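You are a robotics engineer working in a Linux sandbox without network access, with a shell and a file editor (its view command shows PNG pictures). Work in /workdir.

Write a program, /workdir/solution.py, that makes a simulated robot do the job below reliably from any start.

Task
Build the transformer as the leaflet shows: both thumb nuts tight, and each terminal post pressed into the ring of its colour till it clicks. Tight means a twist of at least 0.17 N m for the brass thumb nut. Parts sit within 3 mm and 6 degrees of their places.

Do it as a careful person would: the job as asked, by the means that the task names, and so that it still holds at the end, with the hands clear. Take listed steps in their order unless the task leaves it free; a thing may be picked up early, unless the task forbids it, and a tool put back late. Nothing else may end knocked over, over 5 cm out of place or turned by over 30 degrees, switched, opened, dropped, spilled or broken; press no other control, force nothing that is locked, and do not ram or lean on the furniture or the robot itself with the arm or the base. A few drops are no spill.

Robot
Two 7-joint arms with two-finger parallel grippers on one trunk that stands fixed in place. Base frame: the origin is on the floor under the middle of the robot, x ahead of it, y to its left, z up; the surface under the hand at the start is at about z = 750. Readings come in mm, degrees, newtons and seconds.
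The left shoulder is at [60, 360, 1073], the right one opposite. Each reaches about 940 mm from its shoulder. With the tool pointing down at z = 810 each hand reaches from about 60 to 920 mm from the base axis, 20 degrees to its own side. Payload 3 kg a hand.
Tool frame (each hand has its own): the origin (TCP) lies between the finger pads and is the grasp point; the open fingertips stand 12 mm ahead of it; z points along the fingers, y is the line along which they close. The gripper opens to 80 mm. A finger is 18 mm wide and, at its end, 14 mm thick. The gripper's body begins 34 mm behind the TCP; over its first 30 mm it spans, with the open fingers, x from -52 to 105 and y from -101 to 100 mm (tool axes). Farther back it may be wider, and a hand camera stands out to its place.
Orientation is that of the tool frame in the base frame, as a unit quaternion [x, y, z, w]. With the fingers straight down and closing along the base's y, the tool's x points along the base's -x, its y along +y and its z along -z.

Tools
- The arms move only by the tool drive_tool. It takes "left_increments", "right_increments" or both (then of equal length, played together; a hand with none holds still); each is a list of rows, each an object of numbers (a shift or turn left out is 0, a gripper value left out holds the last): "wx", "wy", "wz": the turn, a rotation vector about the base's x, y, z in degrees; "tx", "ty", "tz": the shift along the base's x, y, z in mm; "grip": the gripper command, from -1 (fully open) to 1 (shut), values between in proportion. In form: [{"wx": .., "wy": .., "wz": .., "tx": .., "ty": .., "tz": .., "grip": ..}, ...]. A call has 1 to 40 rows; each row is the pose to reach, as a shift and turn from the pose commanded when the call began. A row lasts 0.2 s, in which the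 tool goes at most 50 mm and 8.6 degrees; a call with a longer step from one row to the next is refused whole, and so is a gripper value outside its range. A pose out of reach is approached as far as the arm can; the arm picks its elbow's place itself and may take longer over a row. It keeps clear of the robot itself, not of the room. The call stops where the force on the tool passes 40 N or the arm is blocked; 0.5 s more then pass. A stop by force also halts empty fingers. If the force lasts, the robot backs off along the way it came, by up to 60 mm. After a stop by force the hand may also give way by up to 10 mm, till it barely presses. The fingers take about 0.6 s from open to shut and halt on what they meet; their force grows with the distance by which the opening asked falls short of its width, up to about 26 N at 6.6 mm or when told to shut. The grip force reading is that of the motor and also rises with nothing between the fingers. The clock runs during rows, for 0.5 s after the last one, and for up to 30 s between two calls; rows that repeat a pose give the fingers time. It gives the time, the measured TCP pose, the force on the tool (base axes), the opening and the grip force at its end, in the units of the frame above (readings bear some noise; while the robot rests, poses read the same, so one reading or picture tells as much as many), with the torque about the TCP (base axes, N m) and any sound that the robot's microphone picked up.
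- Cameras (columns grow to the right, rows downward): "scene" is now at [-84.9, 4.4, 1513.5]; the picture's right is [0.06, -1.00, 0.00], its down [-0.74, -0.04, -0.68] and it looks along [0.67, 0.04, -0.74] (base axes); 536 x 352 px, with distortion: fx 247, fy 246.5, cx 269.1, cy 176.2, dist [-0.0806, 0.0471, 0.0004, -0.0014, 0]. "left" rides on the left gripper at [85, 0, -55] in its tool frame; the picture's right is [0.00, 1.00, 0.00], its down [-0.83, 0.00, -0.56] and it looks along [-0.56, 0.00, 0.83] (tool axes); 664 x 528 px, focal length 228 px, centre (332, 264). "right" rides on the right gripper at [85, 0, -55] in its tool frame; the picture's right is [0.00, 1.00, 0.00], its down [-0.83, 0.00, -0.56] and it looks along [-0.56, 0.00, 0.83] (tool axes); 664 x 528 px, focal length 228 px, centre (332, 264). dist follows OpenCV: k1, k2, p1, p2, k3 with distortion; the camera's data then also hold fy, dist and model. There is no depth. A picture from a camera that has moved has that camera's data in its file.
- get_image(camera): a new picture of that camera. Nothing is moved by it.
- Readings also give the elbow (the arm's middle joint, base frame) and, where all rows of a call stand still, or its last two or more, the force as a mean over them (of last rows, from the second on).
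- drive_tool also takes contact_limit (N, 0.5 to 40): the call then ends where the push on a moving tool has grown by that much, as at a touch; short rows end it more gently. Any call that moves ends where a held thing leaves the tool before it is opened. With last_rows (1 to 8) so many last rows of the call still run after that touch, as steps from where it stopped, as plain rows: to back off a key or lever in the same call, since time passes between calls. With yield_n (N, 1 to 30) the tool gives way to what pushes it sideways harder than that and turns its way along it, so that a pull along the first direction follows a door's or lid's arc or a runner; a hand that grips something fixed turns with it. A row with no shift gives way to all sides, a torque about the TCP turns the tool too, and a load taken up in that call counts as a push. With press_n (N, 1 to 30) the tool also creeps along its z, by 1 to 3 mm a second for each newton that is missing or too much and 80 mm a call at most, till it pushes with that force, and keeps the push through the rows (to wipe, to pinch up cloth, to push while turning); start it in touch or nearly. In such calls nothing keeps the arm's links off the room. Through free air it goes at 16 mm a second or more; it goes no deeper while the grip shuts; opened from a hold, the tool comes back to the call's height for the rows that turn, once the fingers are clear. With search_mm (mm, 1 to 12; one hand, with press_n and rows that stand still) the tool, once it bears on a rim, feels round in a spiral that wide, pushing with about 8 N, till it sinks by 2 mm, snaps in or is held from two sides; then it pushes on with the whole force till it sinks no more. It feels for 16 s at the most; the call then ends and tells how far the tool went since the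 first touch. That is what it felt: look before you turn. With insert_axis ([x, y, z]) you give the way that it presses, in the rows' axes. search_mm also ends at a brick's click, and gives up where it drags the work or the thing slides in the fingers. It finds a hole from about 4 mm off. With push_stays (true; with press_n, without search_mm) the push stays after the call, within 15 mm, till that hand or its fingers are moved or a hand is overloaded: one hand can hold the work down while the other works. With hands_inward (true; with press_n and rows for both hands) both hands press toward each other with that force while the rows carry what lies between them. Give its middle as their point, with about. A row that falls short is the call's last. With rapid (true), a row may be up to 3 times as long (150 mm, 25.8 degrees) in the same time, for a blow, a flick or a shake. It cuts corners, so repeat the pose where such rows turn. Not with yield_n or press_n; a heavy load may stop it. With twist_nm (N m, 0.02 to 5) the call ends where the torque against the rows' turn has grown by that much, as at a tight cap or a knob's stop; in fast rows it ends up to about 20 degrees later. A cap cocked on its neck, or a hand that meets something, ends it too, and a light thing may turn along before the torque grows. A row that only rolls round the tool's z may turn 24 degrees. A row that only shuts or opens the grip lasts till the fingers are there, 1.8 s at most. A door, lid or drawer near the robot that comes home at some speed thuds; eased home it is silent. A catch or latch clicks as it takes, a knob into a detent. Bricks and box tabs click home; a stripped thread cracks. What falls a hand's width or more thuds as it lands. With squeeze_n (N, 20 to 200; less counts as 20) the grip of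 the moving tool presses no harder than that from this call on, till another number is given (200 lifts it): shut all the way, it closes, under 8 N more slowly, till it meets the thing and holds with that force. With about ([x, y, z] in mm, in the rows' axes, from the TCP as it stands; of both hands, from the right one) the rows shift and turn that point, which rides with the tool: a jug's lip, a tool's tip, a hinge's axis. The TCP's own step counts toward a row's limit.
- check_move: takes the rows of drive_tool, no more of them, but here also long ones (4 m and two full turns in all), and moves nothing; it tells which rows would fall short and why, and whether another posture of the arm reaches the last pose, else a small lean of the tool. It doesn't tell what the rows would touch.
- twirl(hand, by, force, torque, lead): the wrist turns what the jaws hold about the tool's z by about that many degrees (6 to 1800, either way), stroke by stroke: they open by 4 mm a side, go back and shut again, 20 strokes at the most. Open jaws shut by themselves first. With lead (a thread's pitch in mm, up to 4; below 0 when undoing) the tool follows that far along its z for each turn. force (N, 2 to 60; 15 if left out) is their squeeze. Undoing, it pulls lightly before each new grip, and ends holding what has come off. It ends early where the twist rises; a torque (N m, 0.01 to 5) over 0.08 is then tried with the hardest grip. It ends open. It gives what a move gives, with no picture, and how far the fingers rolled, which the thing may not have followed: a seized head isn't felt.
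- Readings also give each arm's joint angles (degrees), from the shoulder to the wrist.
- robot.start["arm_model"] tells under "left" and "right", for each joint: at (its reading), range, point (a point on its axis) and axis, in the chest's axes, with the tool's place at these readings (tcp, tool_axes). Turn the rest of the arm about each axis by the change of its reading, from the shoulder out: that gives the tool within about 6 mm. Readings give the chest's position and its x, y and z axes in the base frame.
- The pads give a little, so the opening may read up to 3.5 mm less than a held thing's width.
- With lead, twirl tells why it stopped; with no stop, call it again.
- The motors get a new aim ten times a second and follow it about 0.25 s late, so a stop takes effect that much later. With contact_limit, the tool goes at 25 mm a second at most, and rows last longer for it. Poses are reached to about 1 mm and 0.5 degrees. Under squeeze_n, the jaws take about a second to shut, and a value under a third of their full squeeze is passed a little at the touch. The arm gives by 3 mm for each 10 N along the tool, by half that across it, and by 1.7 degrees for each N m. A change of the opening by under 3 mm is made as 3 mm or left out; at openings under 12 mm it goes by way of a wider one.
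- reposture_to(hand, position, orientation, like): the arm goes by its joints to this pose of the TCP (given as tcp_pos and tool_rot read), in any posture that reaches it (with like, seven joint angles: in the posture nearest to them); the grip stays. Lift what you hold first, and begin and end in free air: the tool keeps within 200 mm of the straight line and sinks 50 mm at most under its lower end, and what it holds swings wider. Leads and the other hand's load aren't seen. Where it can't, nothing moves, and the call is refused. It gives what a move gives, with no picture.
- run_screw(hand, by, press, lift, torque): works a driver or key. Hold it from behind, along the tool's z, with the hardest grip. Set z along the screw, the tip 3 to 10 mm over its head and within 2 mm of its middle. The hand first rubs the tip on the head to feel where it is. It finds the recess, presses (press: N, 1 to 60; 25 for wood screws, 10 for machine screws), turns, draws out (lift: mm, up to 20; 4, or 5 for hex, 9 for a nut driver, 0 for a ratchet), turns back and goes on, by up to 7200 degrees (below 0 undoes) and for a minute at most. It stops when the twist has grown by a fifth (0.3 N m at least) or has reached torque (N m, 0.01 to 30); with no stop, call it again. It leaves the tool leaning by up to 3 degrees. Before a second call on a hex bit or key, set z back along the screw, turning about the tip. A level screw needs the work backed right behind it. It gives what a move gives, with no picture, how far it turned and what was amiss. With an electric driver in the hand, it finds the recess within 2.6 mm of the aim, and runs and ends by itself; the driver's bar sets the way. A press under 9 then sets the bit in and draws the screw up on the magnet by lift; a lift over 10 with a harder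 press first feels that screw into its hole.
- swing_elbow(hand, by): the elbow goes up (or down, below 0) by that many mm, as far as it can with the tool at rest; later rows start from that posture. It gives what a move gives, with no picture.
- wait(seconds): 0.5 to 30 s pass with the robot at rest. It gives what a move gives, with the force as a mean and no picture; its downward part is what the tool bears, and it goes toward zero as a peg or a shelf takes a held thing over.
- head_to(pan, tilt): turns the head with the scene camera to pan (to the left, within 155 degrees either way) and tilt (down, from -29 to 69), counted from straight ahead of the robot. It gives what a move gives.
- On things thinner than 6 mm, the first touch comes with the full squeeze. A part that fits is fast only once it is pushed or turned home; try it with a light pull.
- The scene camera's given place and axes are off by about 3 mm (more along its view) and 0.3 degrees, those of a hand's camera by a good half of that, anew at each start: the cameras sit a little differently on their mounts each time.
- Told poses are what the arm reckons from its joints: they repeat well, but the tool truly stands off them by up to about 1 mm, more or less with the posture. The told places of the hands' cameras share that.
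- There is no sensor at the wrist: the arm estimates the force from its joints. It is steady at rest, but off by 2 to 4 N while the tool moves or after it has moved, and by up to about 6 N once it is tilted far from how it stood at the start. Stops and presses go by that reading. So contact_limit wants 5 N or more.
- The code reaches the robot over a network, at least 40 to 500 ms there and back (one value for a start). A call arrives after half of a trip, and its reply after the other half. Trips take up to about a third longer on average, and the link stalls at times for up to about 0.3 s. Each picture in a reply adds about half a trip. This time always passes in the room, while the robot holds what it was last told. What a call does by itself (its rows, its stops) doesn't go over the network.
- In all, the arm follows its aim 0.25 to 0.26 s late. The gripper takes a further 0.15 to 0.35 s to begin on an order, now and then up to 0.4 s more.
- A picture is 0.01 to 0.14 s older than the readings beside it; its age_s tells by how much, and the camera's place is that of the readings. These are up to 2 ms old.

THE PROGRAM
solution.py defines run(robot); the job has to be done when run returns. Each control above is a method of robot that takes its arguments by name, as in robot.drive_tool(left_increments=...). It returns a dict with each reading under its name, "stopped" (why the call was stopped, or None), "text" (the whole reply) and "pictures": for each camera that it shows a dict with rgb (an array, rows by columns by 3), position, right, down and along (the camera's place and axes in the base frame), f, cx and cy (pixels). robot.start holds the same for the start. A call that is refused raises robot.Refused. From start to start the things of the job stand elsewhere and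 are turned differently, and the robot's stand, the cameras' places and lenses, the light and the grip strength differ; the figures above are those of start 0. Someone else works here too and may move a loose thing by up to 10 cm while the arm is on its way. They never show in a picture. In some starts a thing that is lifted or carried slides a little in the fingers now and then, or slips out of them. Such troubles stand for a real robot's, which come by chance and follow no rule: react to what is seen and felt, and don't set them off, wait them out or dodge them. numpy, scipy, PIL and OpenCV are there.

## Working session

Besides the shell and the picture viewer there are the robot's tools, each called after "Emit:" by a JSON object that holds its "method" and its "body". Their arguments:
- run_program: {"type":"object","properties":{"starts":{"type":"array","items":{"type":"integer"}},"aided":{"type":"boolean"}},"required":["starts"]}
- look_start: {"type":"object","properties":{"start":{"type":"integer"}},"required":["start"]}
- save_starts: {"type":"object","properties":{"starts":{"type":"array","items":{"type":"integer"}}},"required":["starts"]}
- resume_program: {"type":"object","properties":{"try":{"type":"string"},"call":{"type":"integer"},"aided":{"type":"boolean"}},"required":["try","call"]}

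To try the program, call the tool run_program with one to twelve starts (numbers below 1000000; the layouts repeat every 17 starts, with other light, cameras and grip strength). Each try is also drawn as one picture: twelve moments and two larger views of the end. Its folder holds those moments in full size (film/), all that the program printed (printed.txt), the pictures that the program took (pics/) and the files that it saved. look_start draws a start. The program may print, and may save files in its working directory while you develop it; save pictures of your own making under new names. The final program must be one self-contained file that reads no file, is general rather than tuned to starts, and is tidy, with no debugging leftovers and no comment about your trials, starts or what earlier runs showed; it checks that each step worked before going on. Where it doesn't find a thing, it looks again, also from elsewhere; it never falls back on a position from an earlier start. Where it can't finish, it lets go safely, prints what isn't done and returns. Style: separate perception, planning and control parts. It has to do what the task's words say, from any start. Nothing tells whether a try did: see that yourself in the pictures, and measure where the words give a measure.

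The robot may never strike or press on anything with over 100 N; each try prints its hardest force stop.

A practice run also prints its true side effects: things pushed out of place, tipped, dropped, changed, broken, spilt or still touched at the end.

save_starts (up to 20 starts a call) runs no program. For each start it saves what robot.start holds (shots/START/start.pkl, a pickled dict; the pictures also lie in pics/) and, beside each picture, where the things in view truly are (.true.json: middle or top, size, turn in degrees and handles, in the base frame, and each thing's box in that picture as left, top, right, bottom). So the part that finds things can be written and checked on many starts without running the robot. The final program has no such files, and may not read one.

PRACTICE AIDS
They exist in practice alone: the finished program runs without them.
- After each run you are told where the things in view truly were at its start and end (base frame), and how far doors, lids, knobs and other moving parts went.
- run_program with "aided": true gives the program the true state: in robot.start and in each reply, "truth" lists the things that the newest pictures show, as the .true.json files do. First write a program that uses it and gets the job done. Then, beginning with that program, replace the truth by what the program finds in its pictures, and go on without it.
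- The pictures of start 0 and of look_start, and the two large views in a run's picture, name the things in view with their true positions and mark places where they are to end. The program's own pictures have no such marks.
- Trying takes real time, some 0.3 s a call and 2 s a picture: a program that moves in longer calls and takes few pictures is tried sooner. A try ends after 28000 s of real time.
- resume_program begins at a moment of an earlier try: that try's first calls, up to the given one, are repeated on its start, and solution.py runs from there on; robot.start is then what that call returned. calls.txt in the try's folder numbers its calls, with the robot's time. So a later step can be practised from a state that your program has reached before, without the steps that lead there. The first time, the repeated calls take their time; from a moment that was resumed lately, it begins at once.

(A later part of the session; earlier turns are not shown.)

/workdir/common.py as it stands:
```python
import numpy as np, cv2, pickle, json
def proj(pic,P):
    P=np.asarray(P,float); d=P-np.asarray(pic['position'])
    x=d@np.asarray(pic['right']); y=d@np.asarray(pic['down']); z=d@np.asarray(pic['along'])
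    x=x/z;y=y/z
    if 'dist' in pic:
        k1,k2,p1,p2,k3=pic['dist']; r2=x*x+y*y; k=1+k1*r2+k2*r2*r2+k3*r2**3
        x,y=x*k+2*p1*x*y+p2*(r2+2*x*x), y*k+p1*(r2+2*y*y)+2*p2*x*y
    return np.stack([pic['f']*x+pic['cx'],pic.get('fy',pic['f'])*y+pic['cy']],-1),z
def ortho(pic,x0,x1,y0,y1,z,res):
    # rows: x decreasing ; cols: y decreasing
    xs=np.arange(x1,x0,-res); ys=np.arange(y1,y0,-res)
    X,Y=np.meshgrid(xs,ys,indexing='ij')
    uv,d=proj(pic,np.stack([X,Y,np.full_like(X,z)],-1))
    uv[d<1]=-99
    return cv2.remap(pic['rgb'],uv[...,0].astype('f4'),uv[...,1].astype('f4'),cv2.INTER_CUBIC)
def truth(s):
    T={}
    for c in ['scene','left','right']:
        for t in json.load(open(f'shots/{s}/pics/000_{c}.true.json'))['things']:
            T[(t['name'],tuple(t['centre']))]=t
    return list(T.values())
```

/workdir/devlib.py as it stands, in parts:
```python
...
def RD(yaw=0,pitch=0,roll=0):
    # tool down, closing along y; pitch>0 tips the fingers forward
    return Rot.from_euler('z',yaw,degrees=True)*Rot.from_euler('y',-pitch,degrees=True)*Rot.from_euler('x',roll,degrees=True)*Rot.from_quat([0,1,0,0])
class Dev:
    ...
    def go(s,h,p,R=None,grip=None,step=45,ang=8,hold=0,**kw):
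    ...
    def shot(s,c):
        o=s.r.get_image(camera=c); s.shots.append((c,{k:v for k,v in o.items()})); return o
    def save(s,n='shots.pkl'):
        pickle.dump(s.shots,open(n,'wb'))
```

View /workdir/v.png

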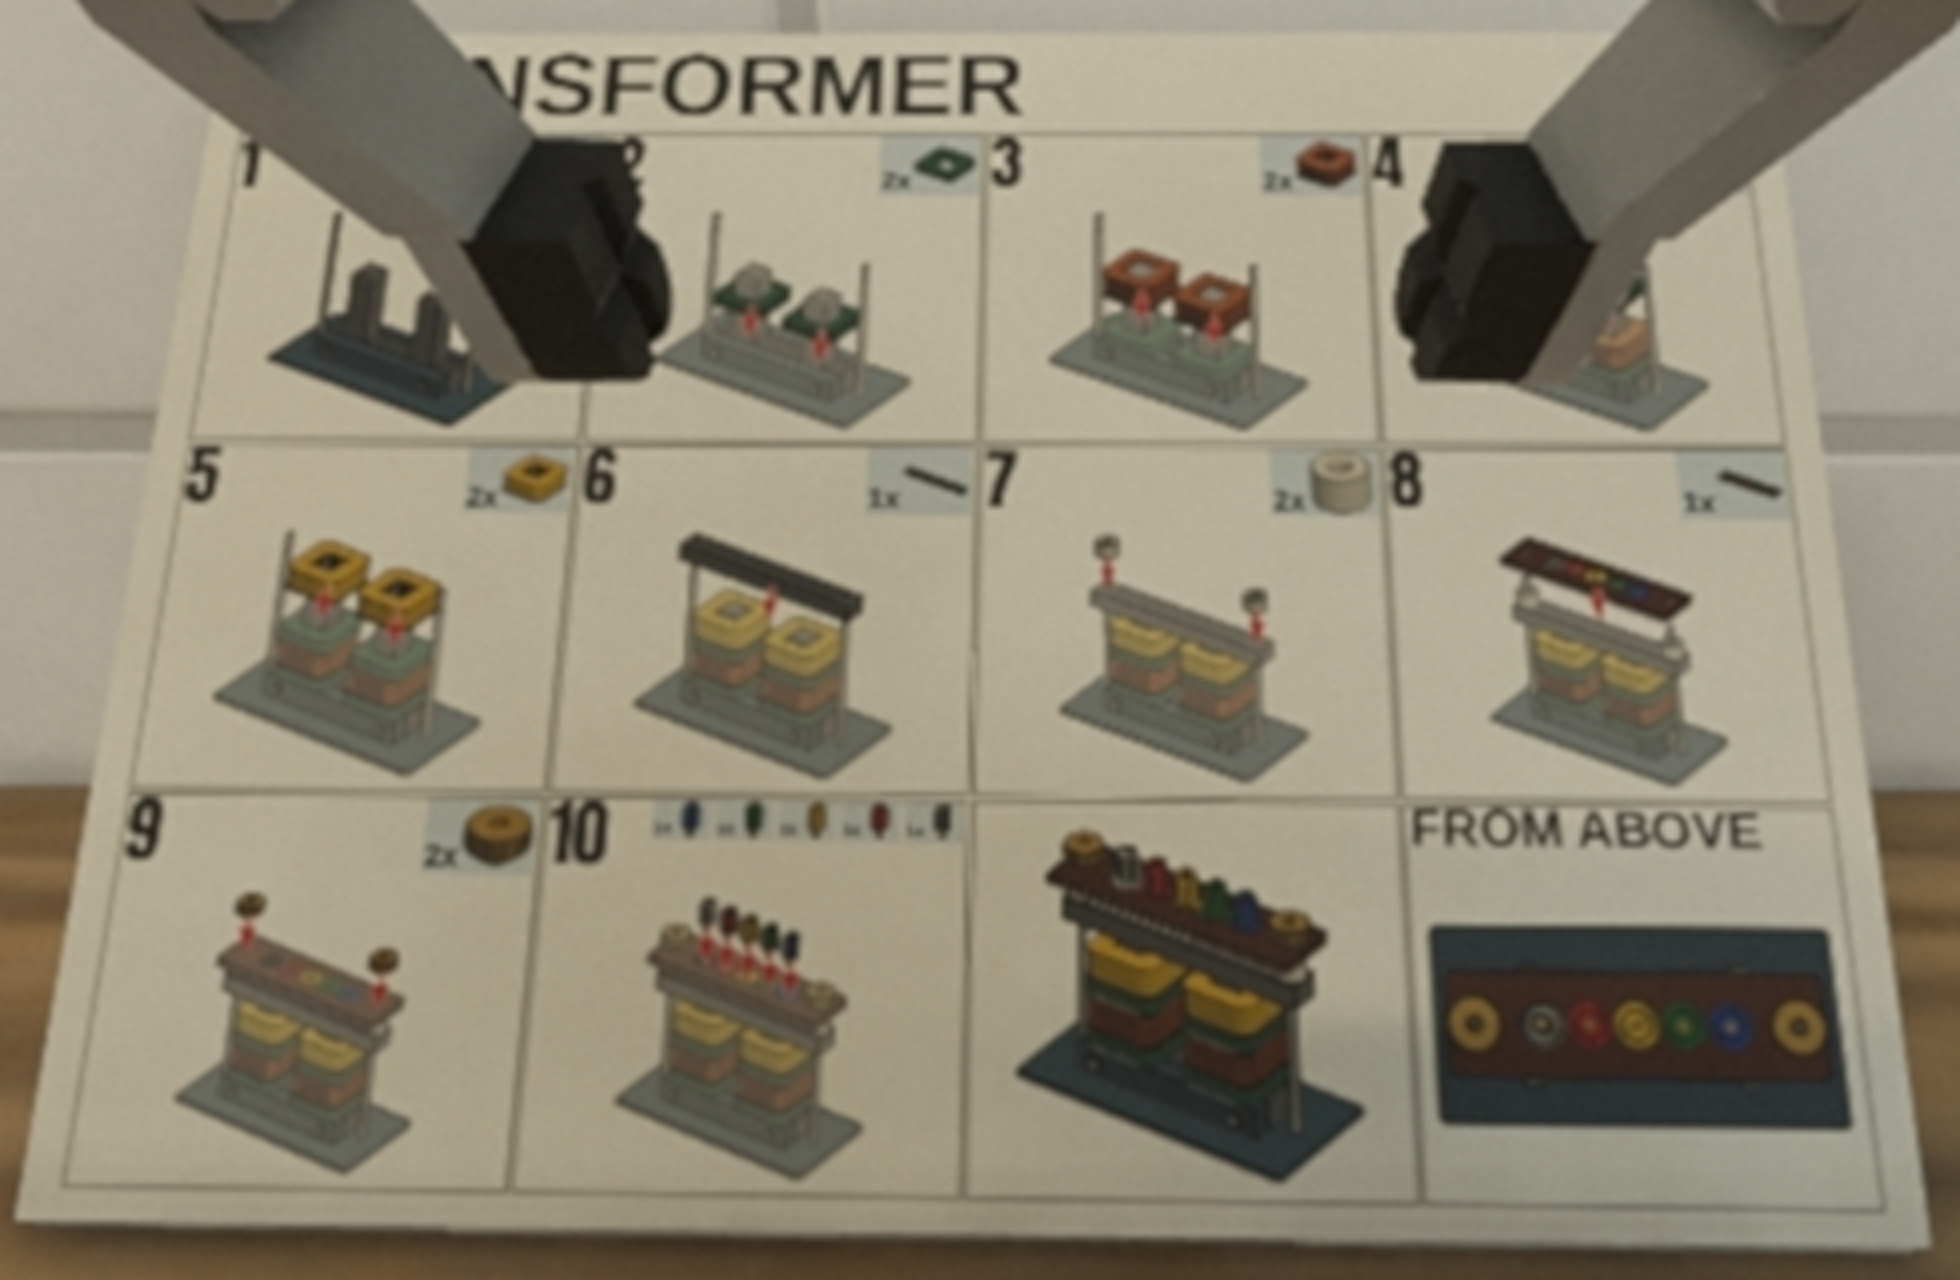

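View /workdir/v2.png

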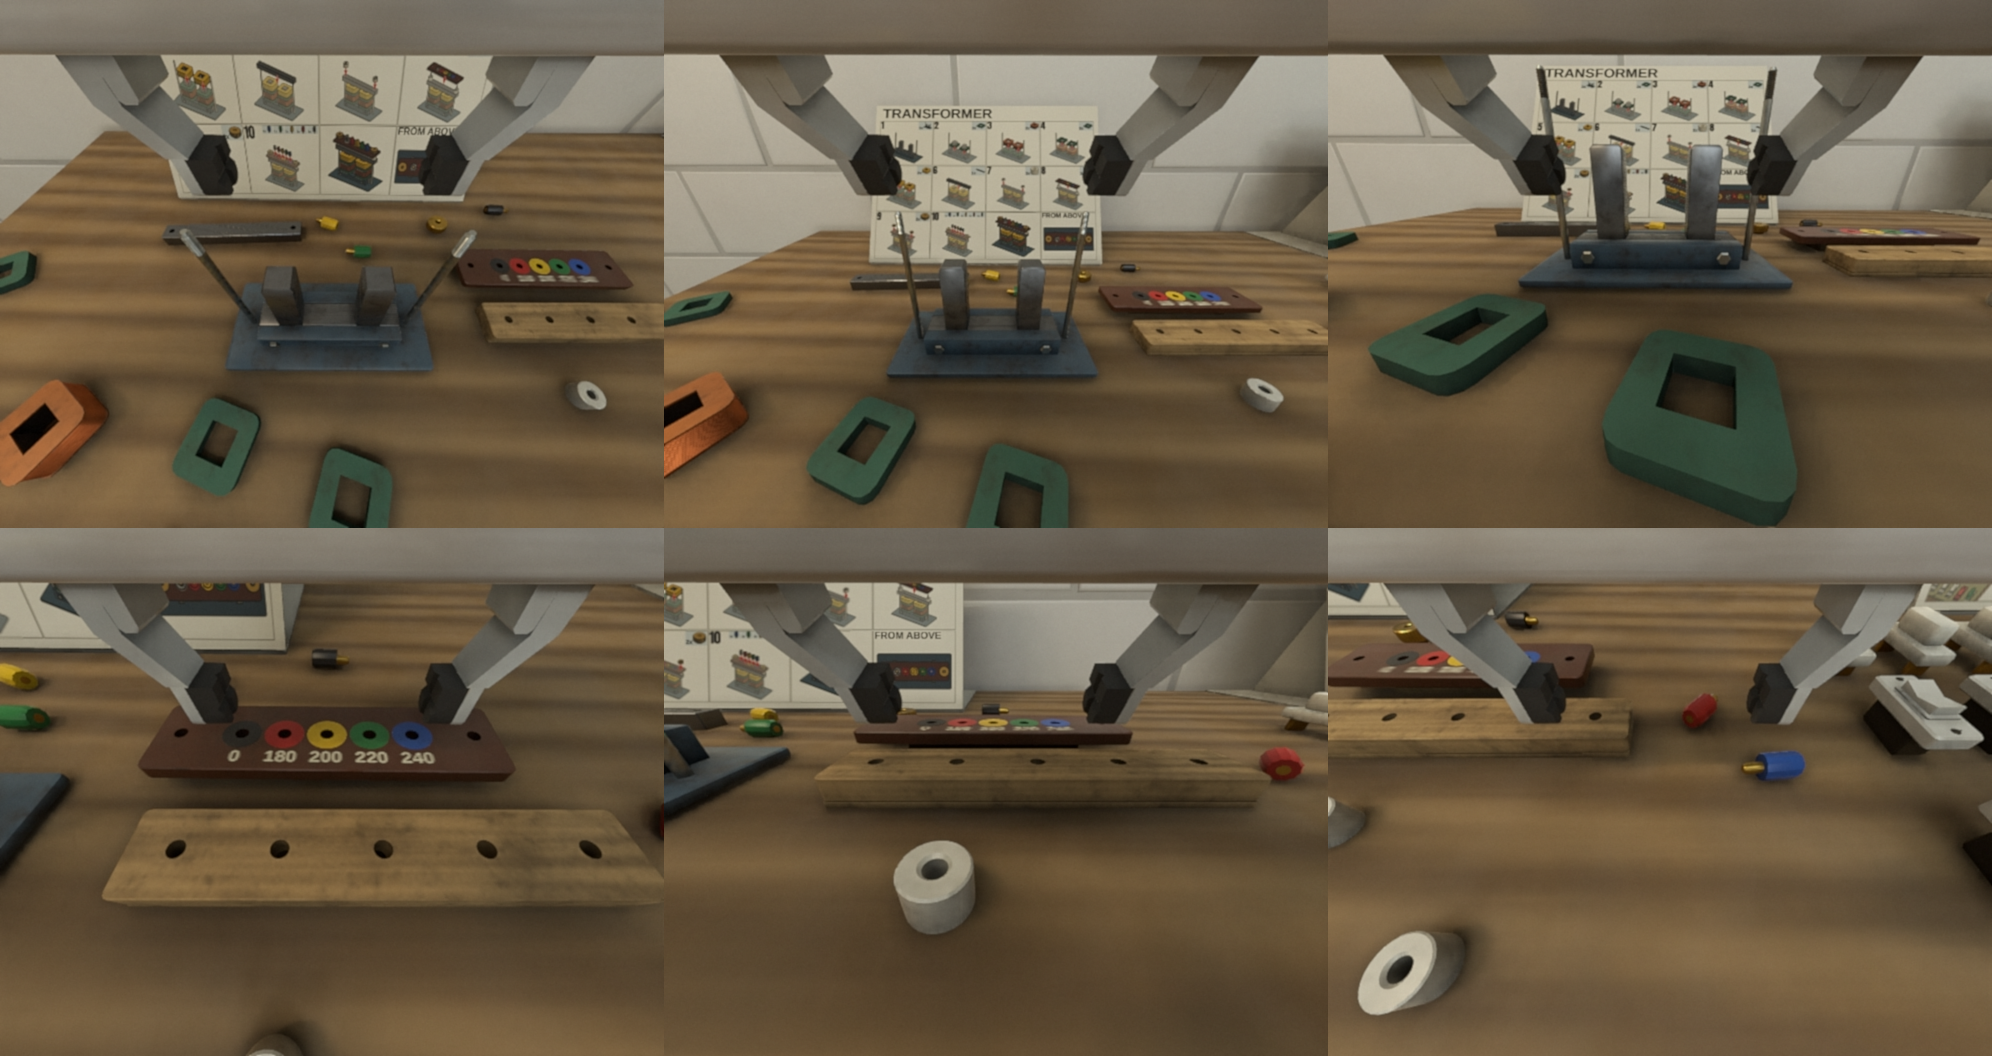

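View /workdir/v3.png

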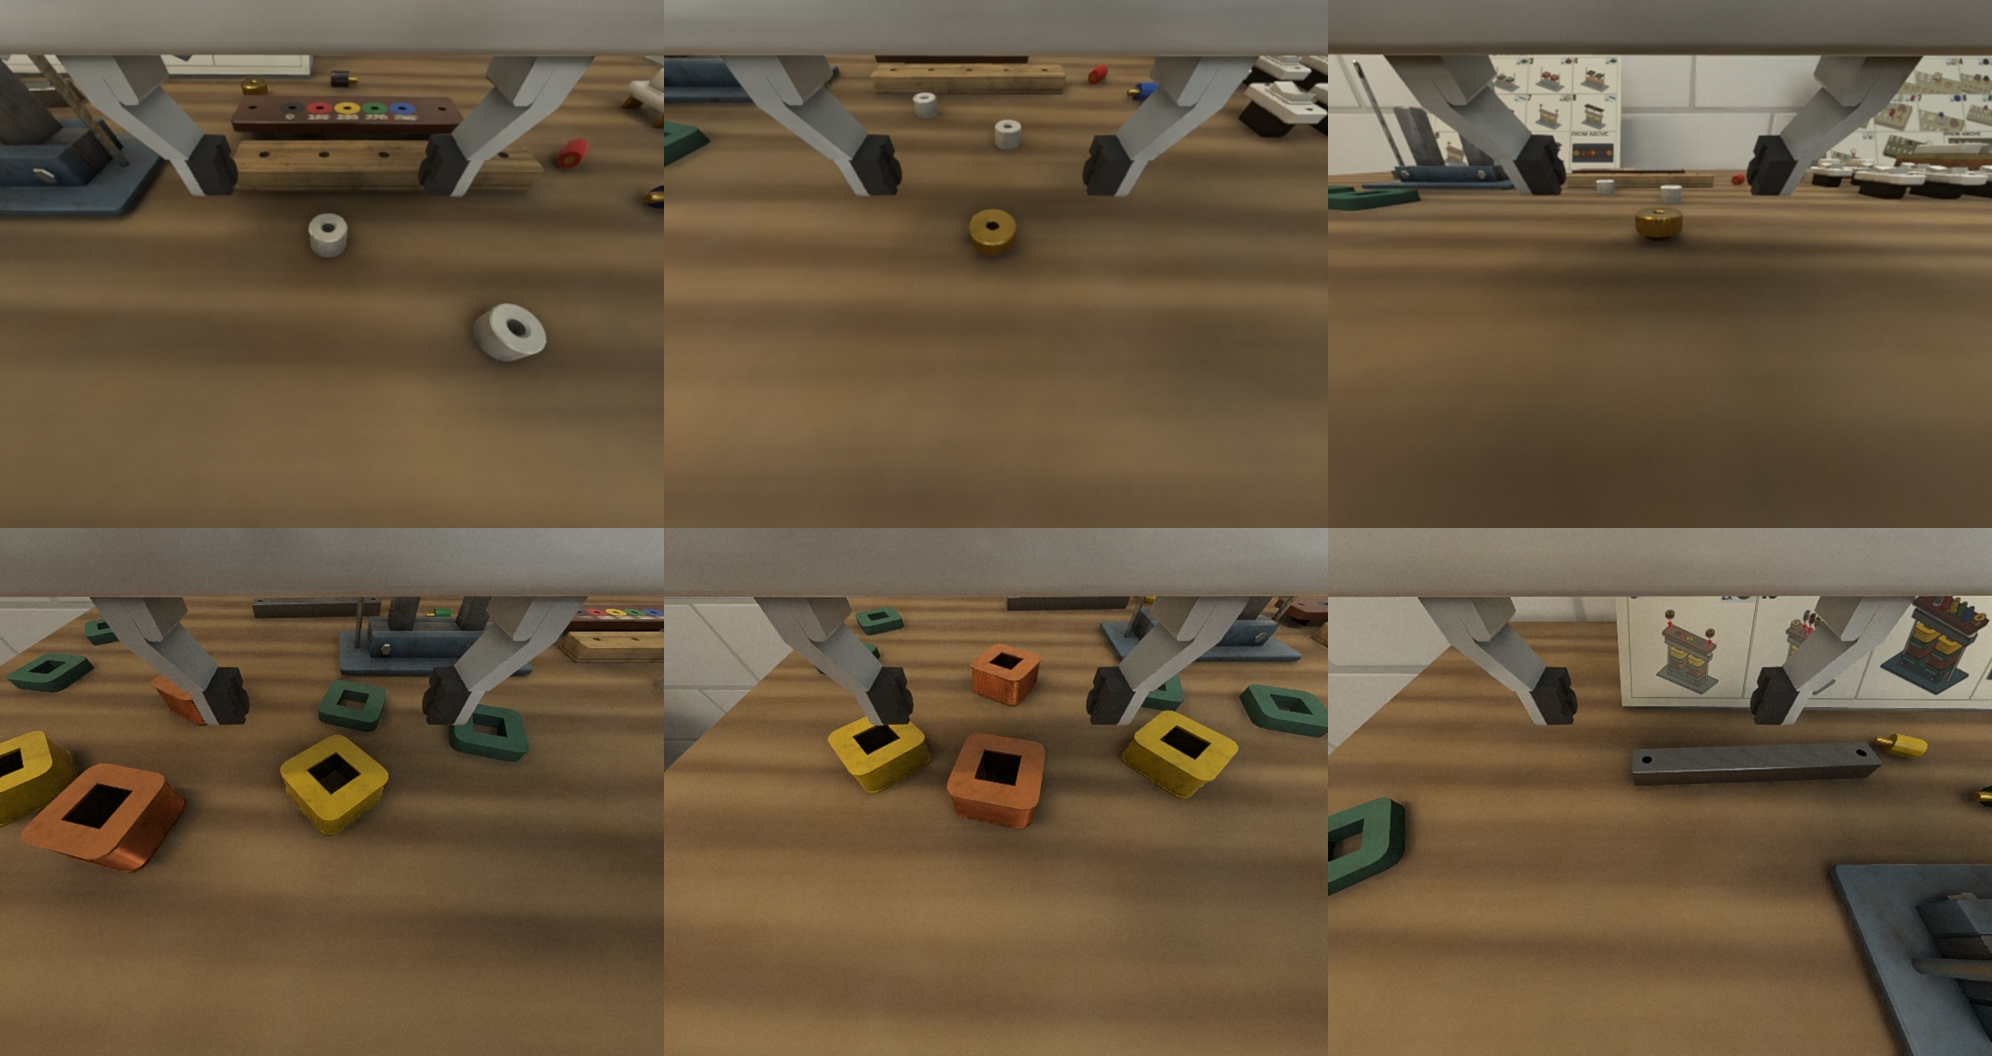

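```bash
cd /workdir; cat devlib.py - > solution.py <<'E'
def run(robot):
    d=Dev(robot)
    # right hand stands still; left camera looks at it from its +y side
    d.go('left',[450,380,1050])
    d.go('right',[500,-50,1000],RD(0))
    d.go('left',[500,330,1020],RD(-90,0))
    d.go('left',[500,230,1060],RD(-90,50)); d.shot('left'); d.shot('scene')
    d.go('left',[500,200,1060],RD(-90,56)); d.shot('left')
    d.go('right',[500,-50,1000],RD(45)); d.shot('left')
    d.go('right',[500,-50,1000],RD(90)); d.shot('left')
    d.go('right',[500,-50,1000],RD(-45)); d.shot('left')
    d.go('right',[500,-50,1000],RD(-90)); d.shot('left')
    d.go('right',[500,-50,1000],RD(-90),grip=1); d.shot('left'); d.shot('right')
    d.go('right',[500,-50,1000],RD(0)); 
    d.go('right',[500,-20,1000],RD(0)); d.shot('left')
    d.go('right',[500,-50,1000],RD(90),grip=-1); 
    d.go('right',[500,0,1000],RD(90,70)); d.shot('left')
    d.save()
E
```

```text
(no output)
```

Emit:
{"method": "run_program", "body": {"starts": [0]}}

```text
start 0: the program ran to its end; ended at 36 s after 25 calls; force stops 0; side effects: none; picture: runs/004_start0/film.png
truly, at the start (base frame, mm): transformer core middle [648.0, 70.0, 820.0], turned -90.0 degrees; green spacer middle [519.0, 54.0, 755.0], turned 163.0 degrees; green spacer middle [604.0, 451.0, 755.0], turned 80.0 degrees; bare copper coil middle [440.0, 293.0, 762.0], turned -12.0 degrees; bare copper coil middle [561.0, 286.0, 762.0], turned -32.0 degrees; green spacer middle [703.0, 446.0, 755.0], turned 32.0 degrees; green spacer middle [552.0, 155.0, 755.0], turned 72.0 degrees; taped coil middle [468.0, 374.0, 760.0], turned -138.0 degrees; taped coil middle [465.0, 172.0, 760.0], turned -140.0 degrees; core yoke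 middle [765.0, 194.0, 758.0], turned 93.0 degrees; porcelain sleeve middle [585.0, -148.0, 757.0], turned 4.0 degrees; porcelain sleeve middle [531.0, -223.0, 757.0], turned -112.0 degrees; terminal board middle [708.0, -162.0, 766.0], turned -91.0 degrees; brass thumb nut middle [425.0, -211.0, 757.0], turned -24.0 degrees; brass thumb nut middle [782.0, -71.0, 757.0], turned -67.0 degrees; green terminal post middle [737.0, 36.0, 757.0], turned -92.0 degrees
truly, at the end (base frame, mm): transformer core middle [648.0, 70.0, 820.0], turned -90.0 degrees; green spacer middle [519.0, 54.0, 755.0], turned 163.0 degrees; green spacer middle [604.0, 451.0, 755.0], turned 80.0 degrees; bare copper coil middle [440.0, 293.0, 762.0], turned -12.0 degrees; bare copper coil middle [561.0, 286.0, 762.0], turned -32.0 degrees; green spacer middle [703.0, 446.0, 755.0], turned 32.0 degrees; green spacer middle [552.0, 155.0, 755.0], turned 72.0 degrees; taped coil middle [468.0, 374.0, 760.0], turned -138.0 degrees; taped coil middle [465.0, 172.0, 760.0], turned -140.0 degrees; core yoke middle [765.0, 194.0, 758.0], turned 93.0 degrees; porcelain sleeve middle [585.0, -148.0, 757.0], turned 4.0 degrees; porcelain sleeve middle [531.0, -223.0, 757.0], turned -112.0 degrees; terminal board middle [708.0, -162.0, 766.0], turned -91.0 degrees; brass thumb nut middle [425.0, -211.0, 757.0], turned -24.0 degrees; brass thumb nut middle [782.0, -71.0, 757.0], turned -67.0 degrees; green terminal post middle [737.0, 36.0, 757.0], turned -92.0 degrees
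go left [ 450.  380. 1050.] -> [450.0, 379.6, 1049.7] [0.0, 1.0, -0.002, -0.001] F [-0.1, -0.4, -0.3] open 80.1 0.1 None t 1.4 []
go right [ 500.  -50. 1000.] -> [499.6, -50.0, 1000.3] [0.0, 1.0, 0.0, 0.002] F [1.0, 0.9, 0.8] open 80.1 0.0 None t 3.1 []
go left [ 500.  330. 1020.] -> [500.3, 329.9, 1020.0] [0.708, 0.707, -0.001, -0.001] F [-1.1, 0.5, -1.7] open 80.1 0.0 None t 6.2 []
go left [ 500.  230. 1060.] -> [499.8, 229.6, 1060.1] [0.643, 0.639, -0.3, 0.299] F [0.3, 0.0, 0.5] open 80.1 0.1 None t 8.3 []
go left [ 500.  200. 1060.] -> [499.9, 199.8, 1060.1] [0.624, 0.624, -0.333, 0.331] F [1.8, -0.2, -0.3] open 80.1 0.0 None t 9.8 []
go right [ 500.  -50. 1000.] -> [499.9, -50.4, 1000.0] [-0.385, 0.923, 0.0, -0.001] F [1.5, 0.7, 2.0] open 80.1 0.1 None t 12.0 []
go right [ 500.  -50. 1000.] -> [499.8, -50.3, 1000.0] [0.709, -0.705, -0.001, 0.002] F [1.3, 0.8, 0.6] open 80.1 0.0 None t 14.2 []
go right [ 500.  -50. 1000.] -> [499.7, -50.4, 1000.2] [0.384, 0.924, 0.0, 0.001] F [1.0, 1.0, 0.5] open 80.1 0.2 None t 18.6 []
go right [ 500.  -50. 1000.] -> [499.5, -50.0, 1000.1] [0.707, 0.707, 0.002, 0.002] F [0.4, 0.7, 1.1] open 80.1 0.0 None t 23.3 []
go right [ 500.  -50. 1000.] -> [499.9, -50.4, 1000.1] [0.707, 0.708, 0.001, 0.001] F [0.3, 0.3, 1.2] open 0.0 20.4 None t 25.3 []
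go right [ 500.  -50. 1000.] -> [499.5, -50.2, 1000.0] [-0.001, 1.0, 0.001, 0.0] F [1.0, 0.4, 0.2] open 0.0 20.5 None t 28.9 []
go right [ 500.  -20. 1000.] -> [500.2, -21.1, 999.7] [0.002, 1.0, 0.0, 0.0] F [1.5, 0.2, 1.1] open 0.0 20.2 None t 29.8 []
go right [ 500.  -50. 1000.] -> [499.7, -50.7, 1000.2] [0.708, -0.706, 0.001, 0.001] F [1.3, 0.3, 0.3] open 79.4 0.0 None t 33.2 []
go right [ 500.    0. 1000.] -> [500.1, -0.7, 1000.4] [0.58, -0.578, -0.405, -0.407] F [0.6, 1.9, 1.6] open 79.4 0.0 None t 35.7 []
```

```bash
cd /workdir; python3 -c "
from common import *
from scipy.spatial.transform import Rotation as Rot
S=pickle.load(open('runs/004_start0/shots.pkl','rb'))
def plane(pic,o,a,b,ra,rb,res=0.4):
    A,B=np.meshgrid(np.arange(*ra,res),np.arange(*rb,res))
    uv,d=proj(pic,np.array(o)+A[...,None]*np.array(a)+B[...,None]*np.array(b))
    im=cv2.remap(pic['rgb'][:,:,::-1].copy(),uv[...,0].astype('f4'),uv[...,1].astype('f4'),cv2.INTER_CUBIC)
    for x in range(int(np.ceil(ra[0]/20)*20),ra[1],20):
        for y in range(int(np.ceil(rb[0]/20)*20),rb[1],20):
            cv2.circle(im,(int((x-ra[0])/res),int((y-rb[0])/res)),2,(0,0,255) if x and y else (255,0,0),-1)
    return im
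P=lambda i:S[i][1]['pictures'][S[i][0]]
a=[plane(P(i),[500,-50,1000],[-1,0,0],[0,0,-1],(-130,130),(-200,40)) for i in (2,3,4,5,6,7)]
cv2.imwrite('v.png',np.vstack([np.hstack(a[:3]),np.hstack(a[3:])]))
"
```

```text
(no output)
```

View /workdir/v.png

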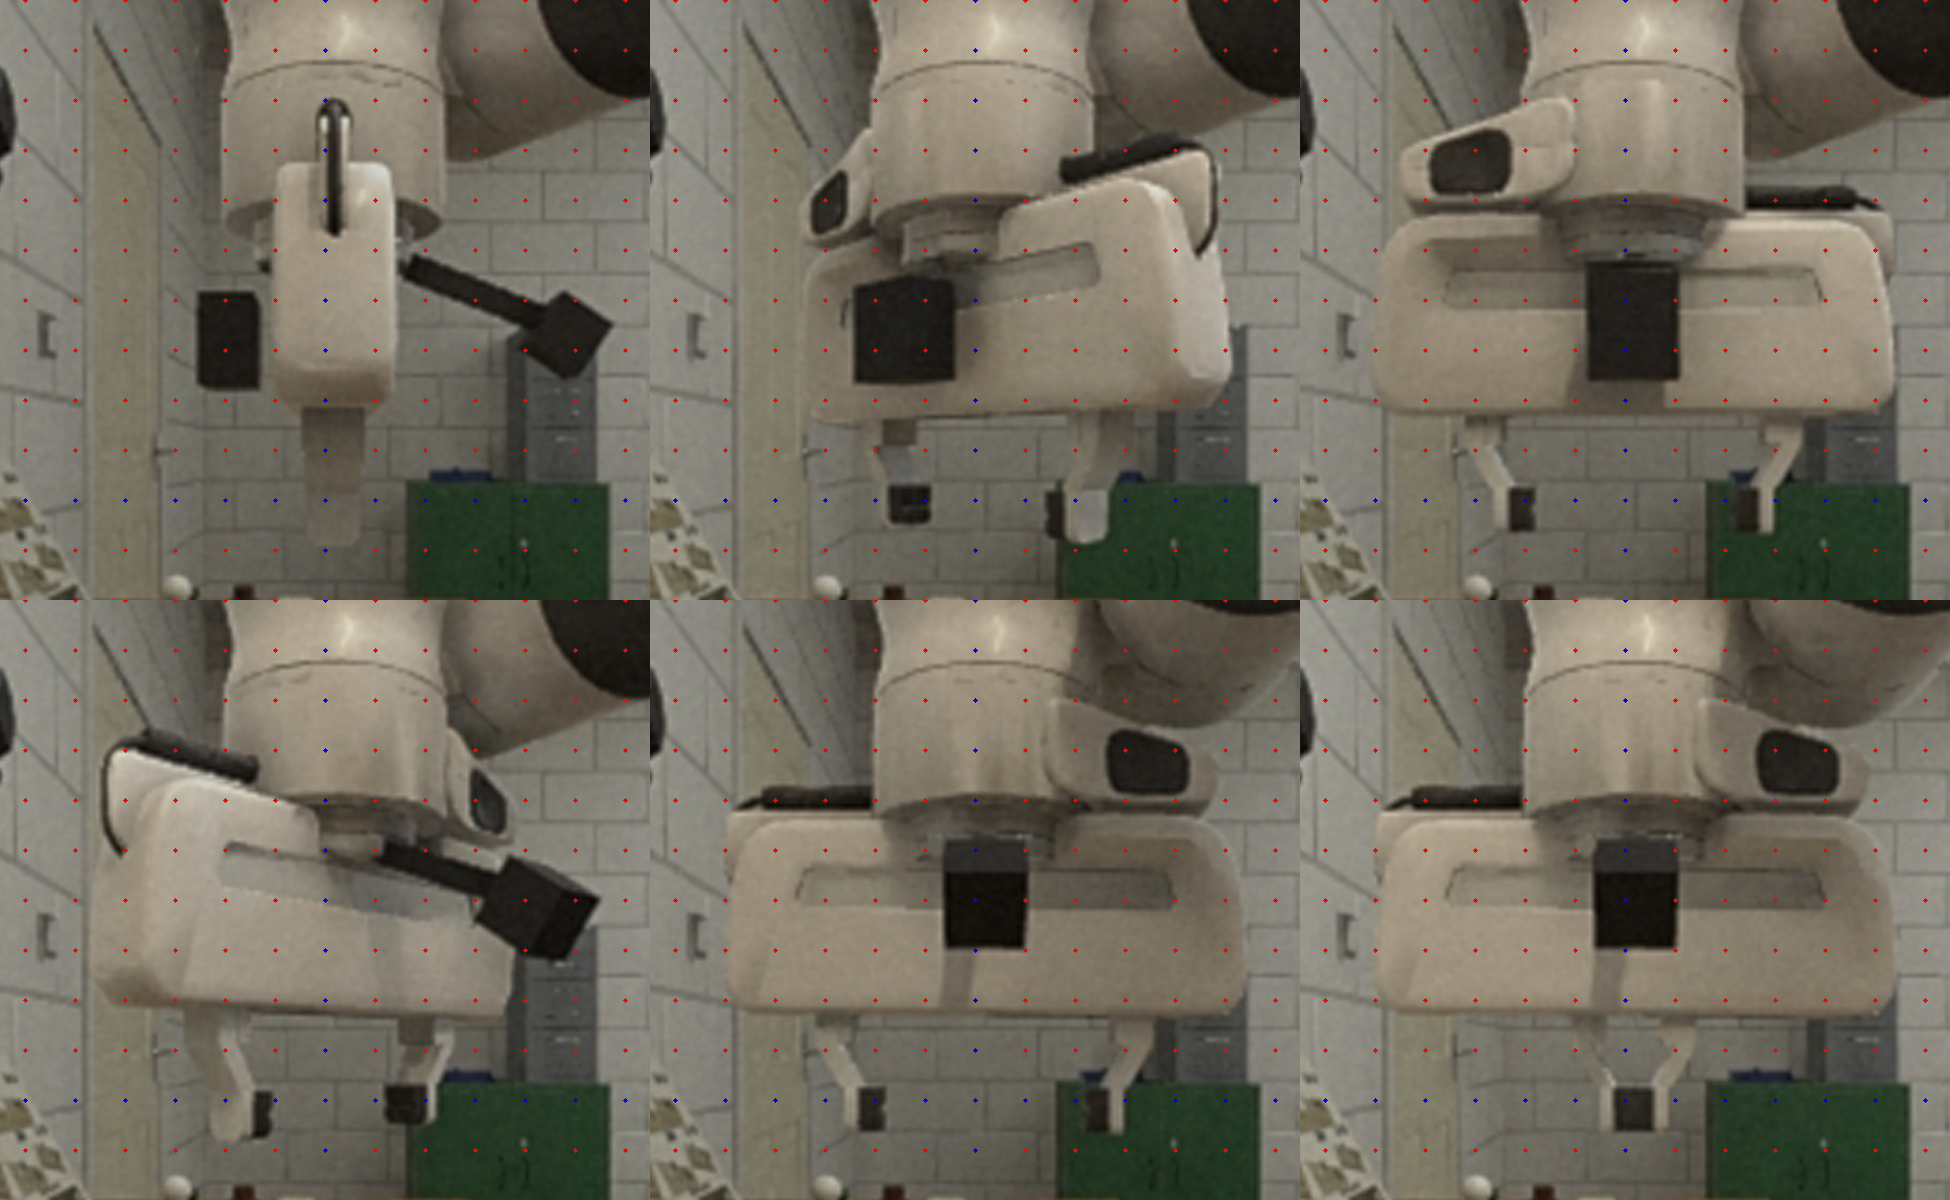

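```bash
cd /workdir; cat >> common.py <<'E'
def plane(pic,o,a,b,ra,rb,res=0.4,grid=20):
    A,B=np.meshgrid(np.arange(*ra,res),np.arange(*rb,res))
    uv,d=proj(pic,np.array(o)+A[...,None]*np.array(a)+B[...,None]*np.array(b)); uv-=0.5
    im=cv2.remap(pic['rgb'][:,:,::-1].copy(),uv[...,0].astype('f4'),uv[...,1].astype('f4'),cv2.INTER_CUBIC)
    if grid:
      for x in range(int(np.ceil(ra[0]/grid)*grid),int(ra[1]),grid):
        for y in range(int(np.ceil(rb[0]/grid)*grid),int(rb[1]),grid):
            cv2.circle(im,(int(round((x-ra[0])/res)),int(round((y-rb[0])/res))),1,(0,0,255) if x and y else (255,255,0),-1)
    return im
def gam(im,g=0.7): return (255*(im/255.)**g).astype('u1')
E
python3 -c "
from common import *
S=pickle.load(open('runs/003_start0/shots.pkl','rb'))
P=lambda i:S[i][1]['pictures'][S[i][0]]
a=plane(P(9),[648,70,750],[0,-1,0],[0,0,-1],(-100,100),(-150,20),0.2,10)
b=plane(P(10),[708,-162,770],[0,-1,0],[-1,0,0],(-100,100),(-40,45),0.2,10)
c=plane(P(18),[765,194,766],[0,-1,0],[-1,0,0],(-100,100),(-40,45),0.2,10)
cv2.imwrite('v.png',gam(np.hstack([a,np.vstack([b,c])])))
"
```

```text
(no output)
```

View /workdir/v.png

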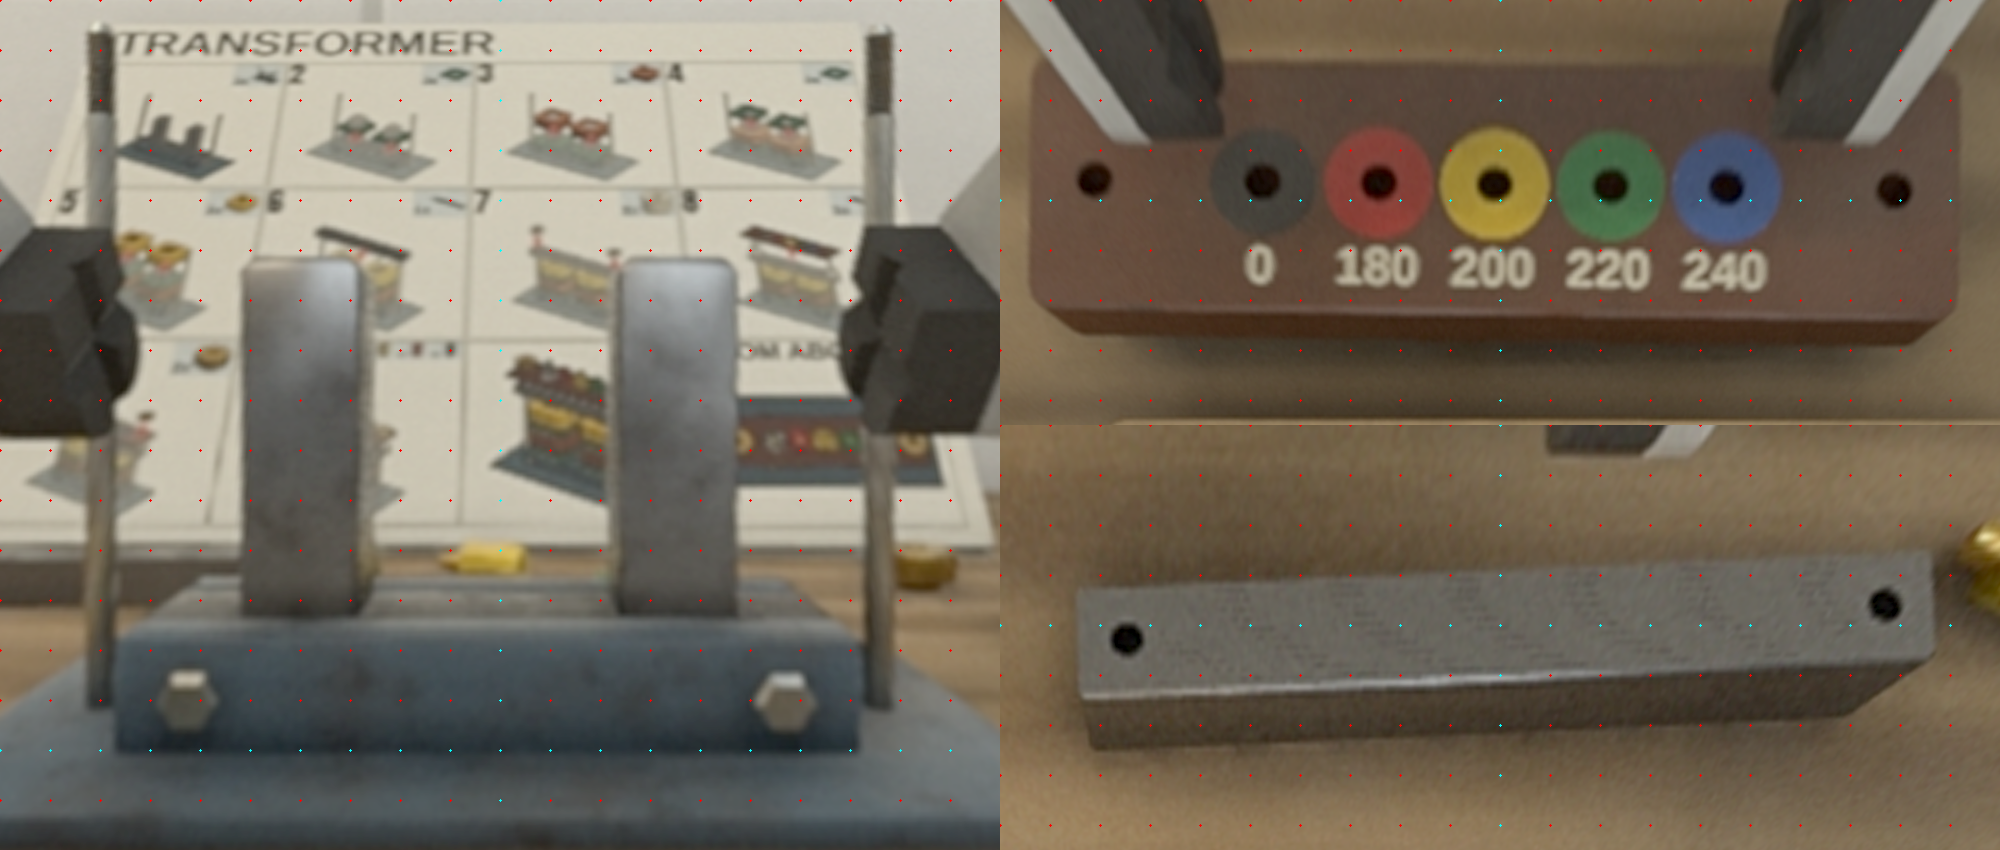

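```bash
cd /workdir; python3 -c "
from common import *
ims=[]
for s in (0,1,2,6,9,10):
    st=pickle.load(open(f'shots/{s}/start.pkl','rb'))
    ims.append(gam(cv2.resize(st['pictures']['right']['rgb'][310:490,400:620,::-1],None,fx=3,fy=3,interpolation=cv2.INTER_CUBIC)))
cv2.imwrite('v.png',np.vstack([np.hstack(ims[:3]),np.hstack(ims[3:])]))
for s in range(17):
    st=pickle.load(open(f'shots/{s}/start.pkl','rb'))
    print(s,[(p['f'],p['cx'],p['cy'],p['rgb'].shape[:2],'dist' in p) for k,p in st['pictures'].items() if k!='scene'],st['left_opening'])
"
```

```text
0 [(228.0, 332.0, 264.0, (528, 664), False), (228.0, 332.0, 264.0, (528, 664), False)] 80.1
1 [(228.0, 332.0, 264.0, (528, 664), False), (228.0, 332.0, 264.0, (528, 664), False)] 79.9
2 [(228.0, 332.0, 264.0, (528, 664), False), (228.0, 332.0, 264.0, (528, 664), False)] 80.0
3 [(228.0, 332.0, 264.0, (528, 664), False), (228.0, 332.0, 264.0, (528, 664), False)] 80.2
4 [(228.0, 332.0, 264.0, (528, 664), False), (228.0, 332.0, 264.0, (528, 664), False)] 79.9
5 [(228.0, 332.0, 264.0, (528, 664), False), (228.0, 332.0, 264.0, (528, 664), False)] 80.0
6 [(228.0, 332.0, 264.0, (528, 664), False), (228.0, 332.0, 264.0, (528, 664), False)] 80.0
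7 [(228.0, 332.0, 264.0, (528, 664), False), (228.0, 332.0, 264.0, (528, 664), False)] 79.9
8 [(228.0, 332.0, 264.0, (528, 664), False), (228.0, 332.0, 264.0, (528, 664), False)] 80.0
9 [(228.0, 332.0, 264.0, (528, 664), False), (228.0, 332.0, 264.0, (528, 664), False)] 79.9
10 [(228.0, 332.0, 264.0, (528, 664), False), (228.0, 332.0, 264.0, (528, 664), False)] 80.0
11 [(228.0, 332.0, 264.0, (528, 664), False), (228.0, 332.0, 264.0, (528, 664), False)] 79.9
12 [(228.0, 332.0, 264.0, (528, 664), False), (228.0, 332.0, 264.0, (528, 664), False)] 80.2
13 [(228.0, 332.0, 264.0, (528, 664), False), (228.0, 332.0, 264.0, (528, 664), False)] 80.1
14 [(228.0, 332.0, 264.0, (528, 664), False), (228.0, 332.0, 264.0, (528, 664), False)] 80.0
15 [(228.0, 332.0, 264.0, (528, 664), False), (228.0, 332.0, 264.0, (528, 664), False)] 80.2
16 [(228.0, 332.0, 264.0, (528, 664), False), (228.0, 332.0, 264.0, (528, 664), False)] 80.0
```

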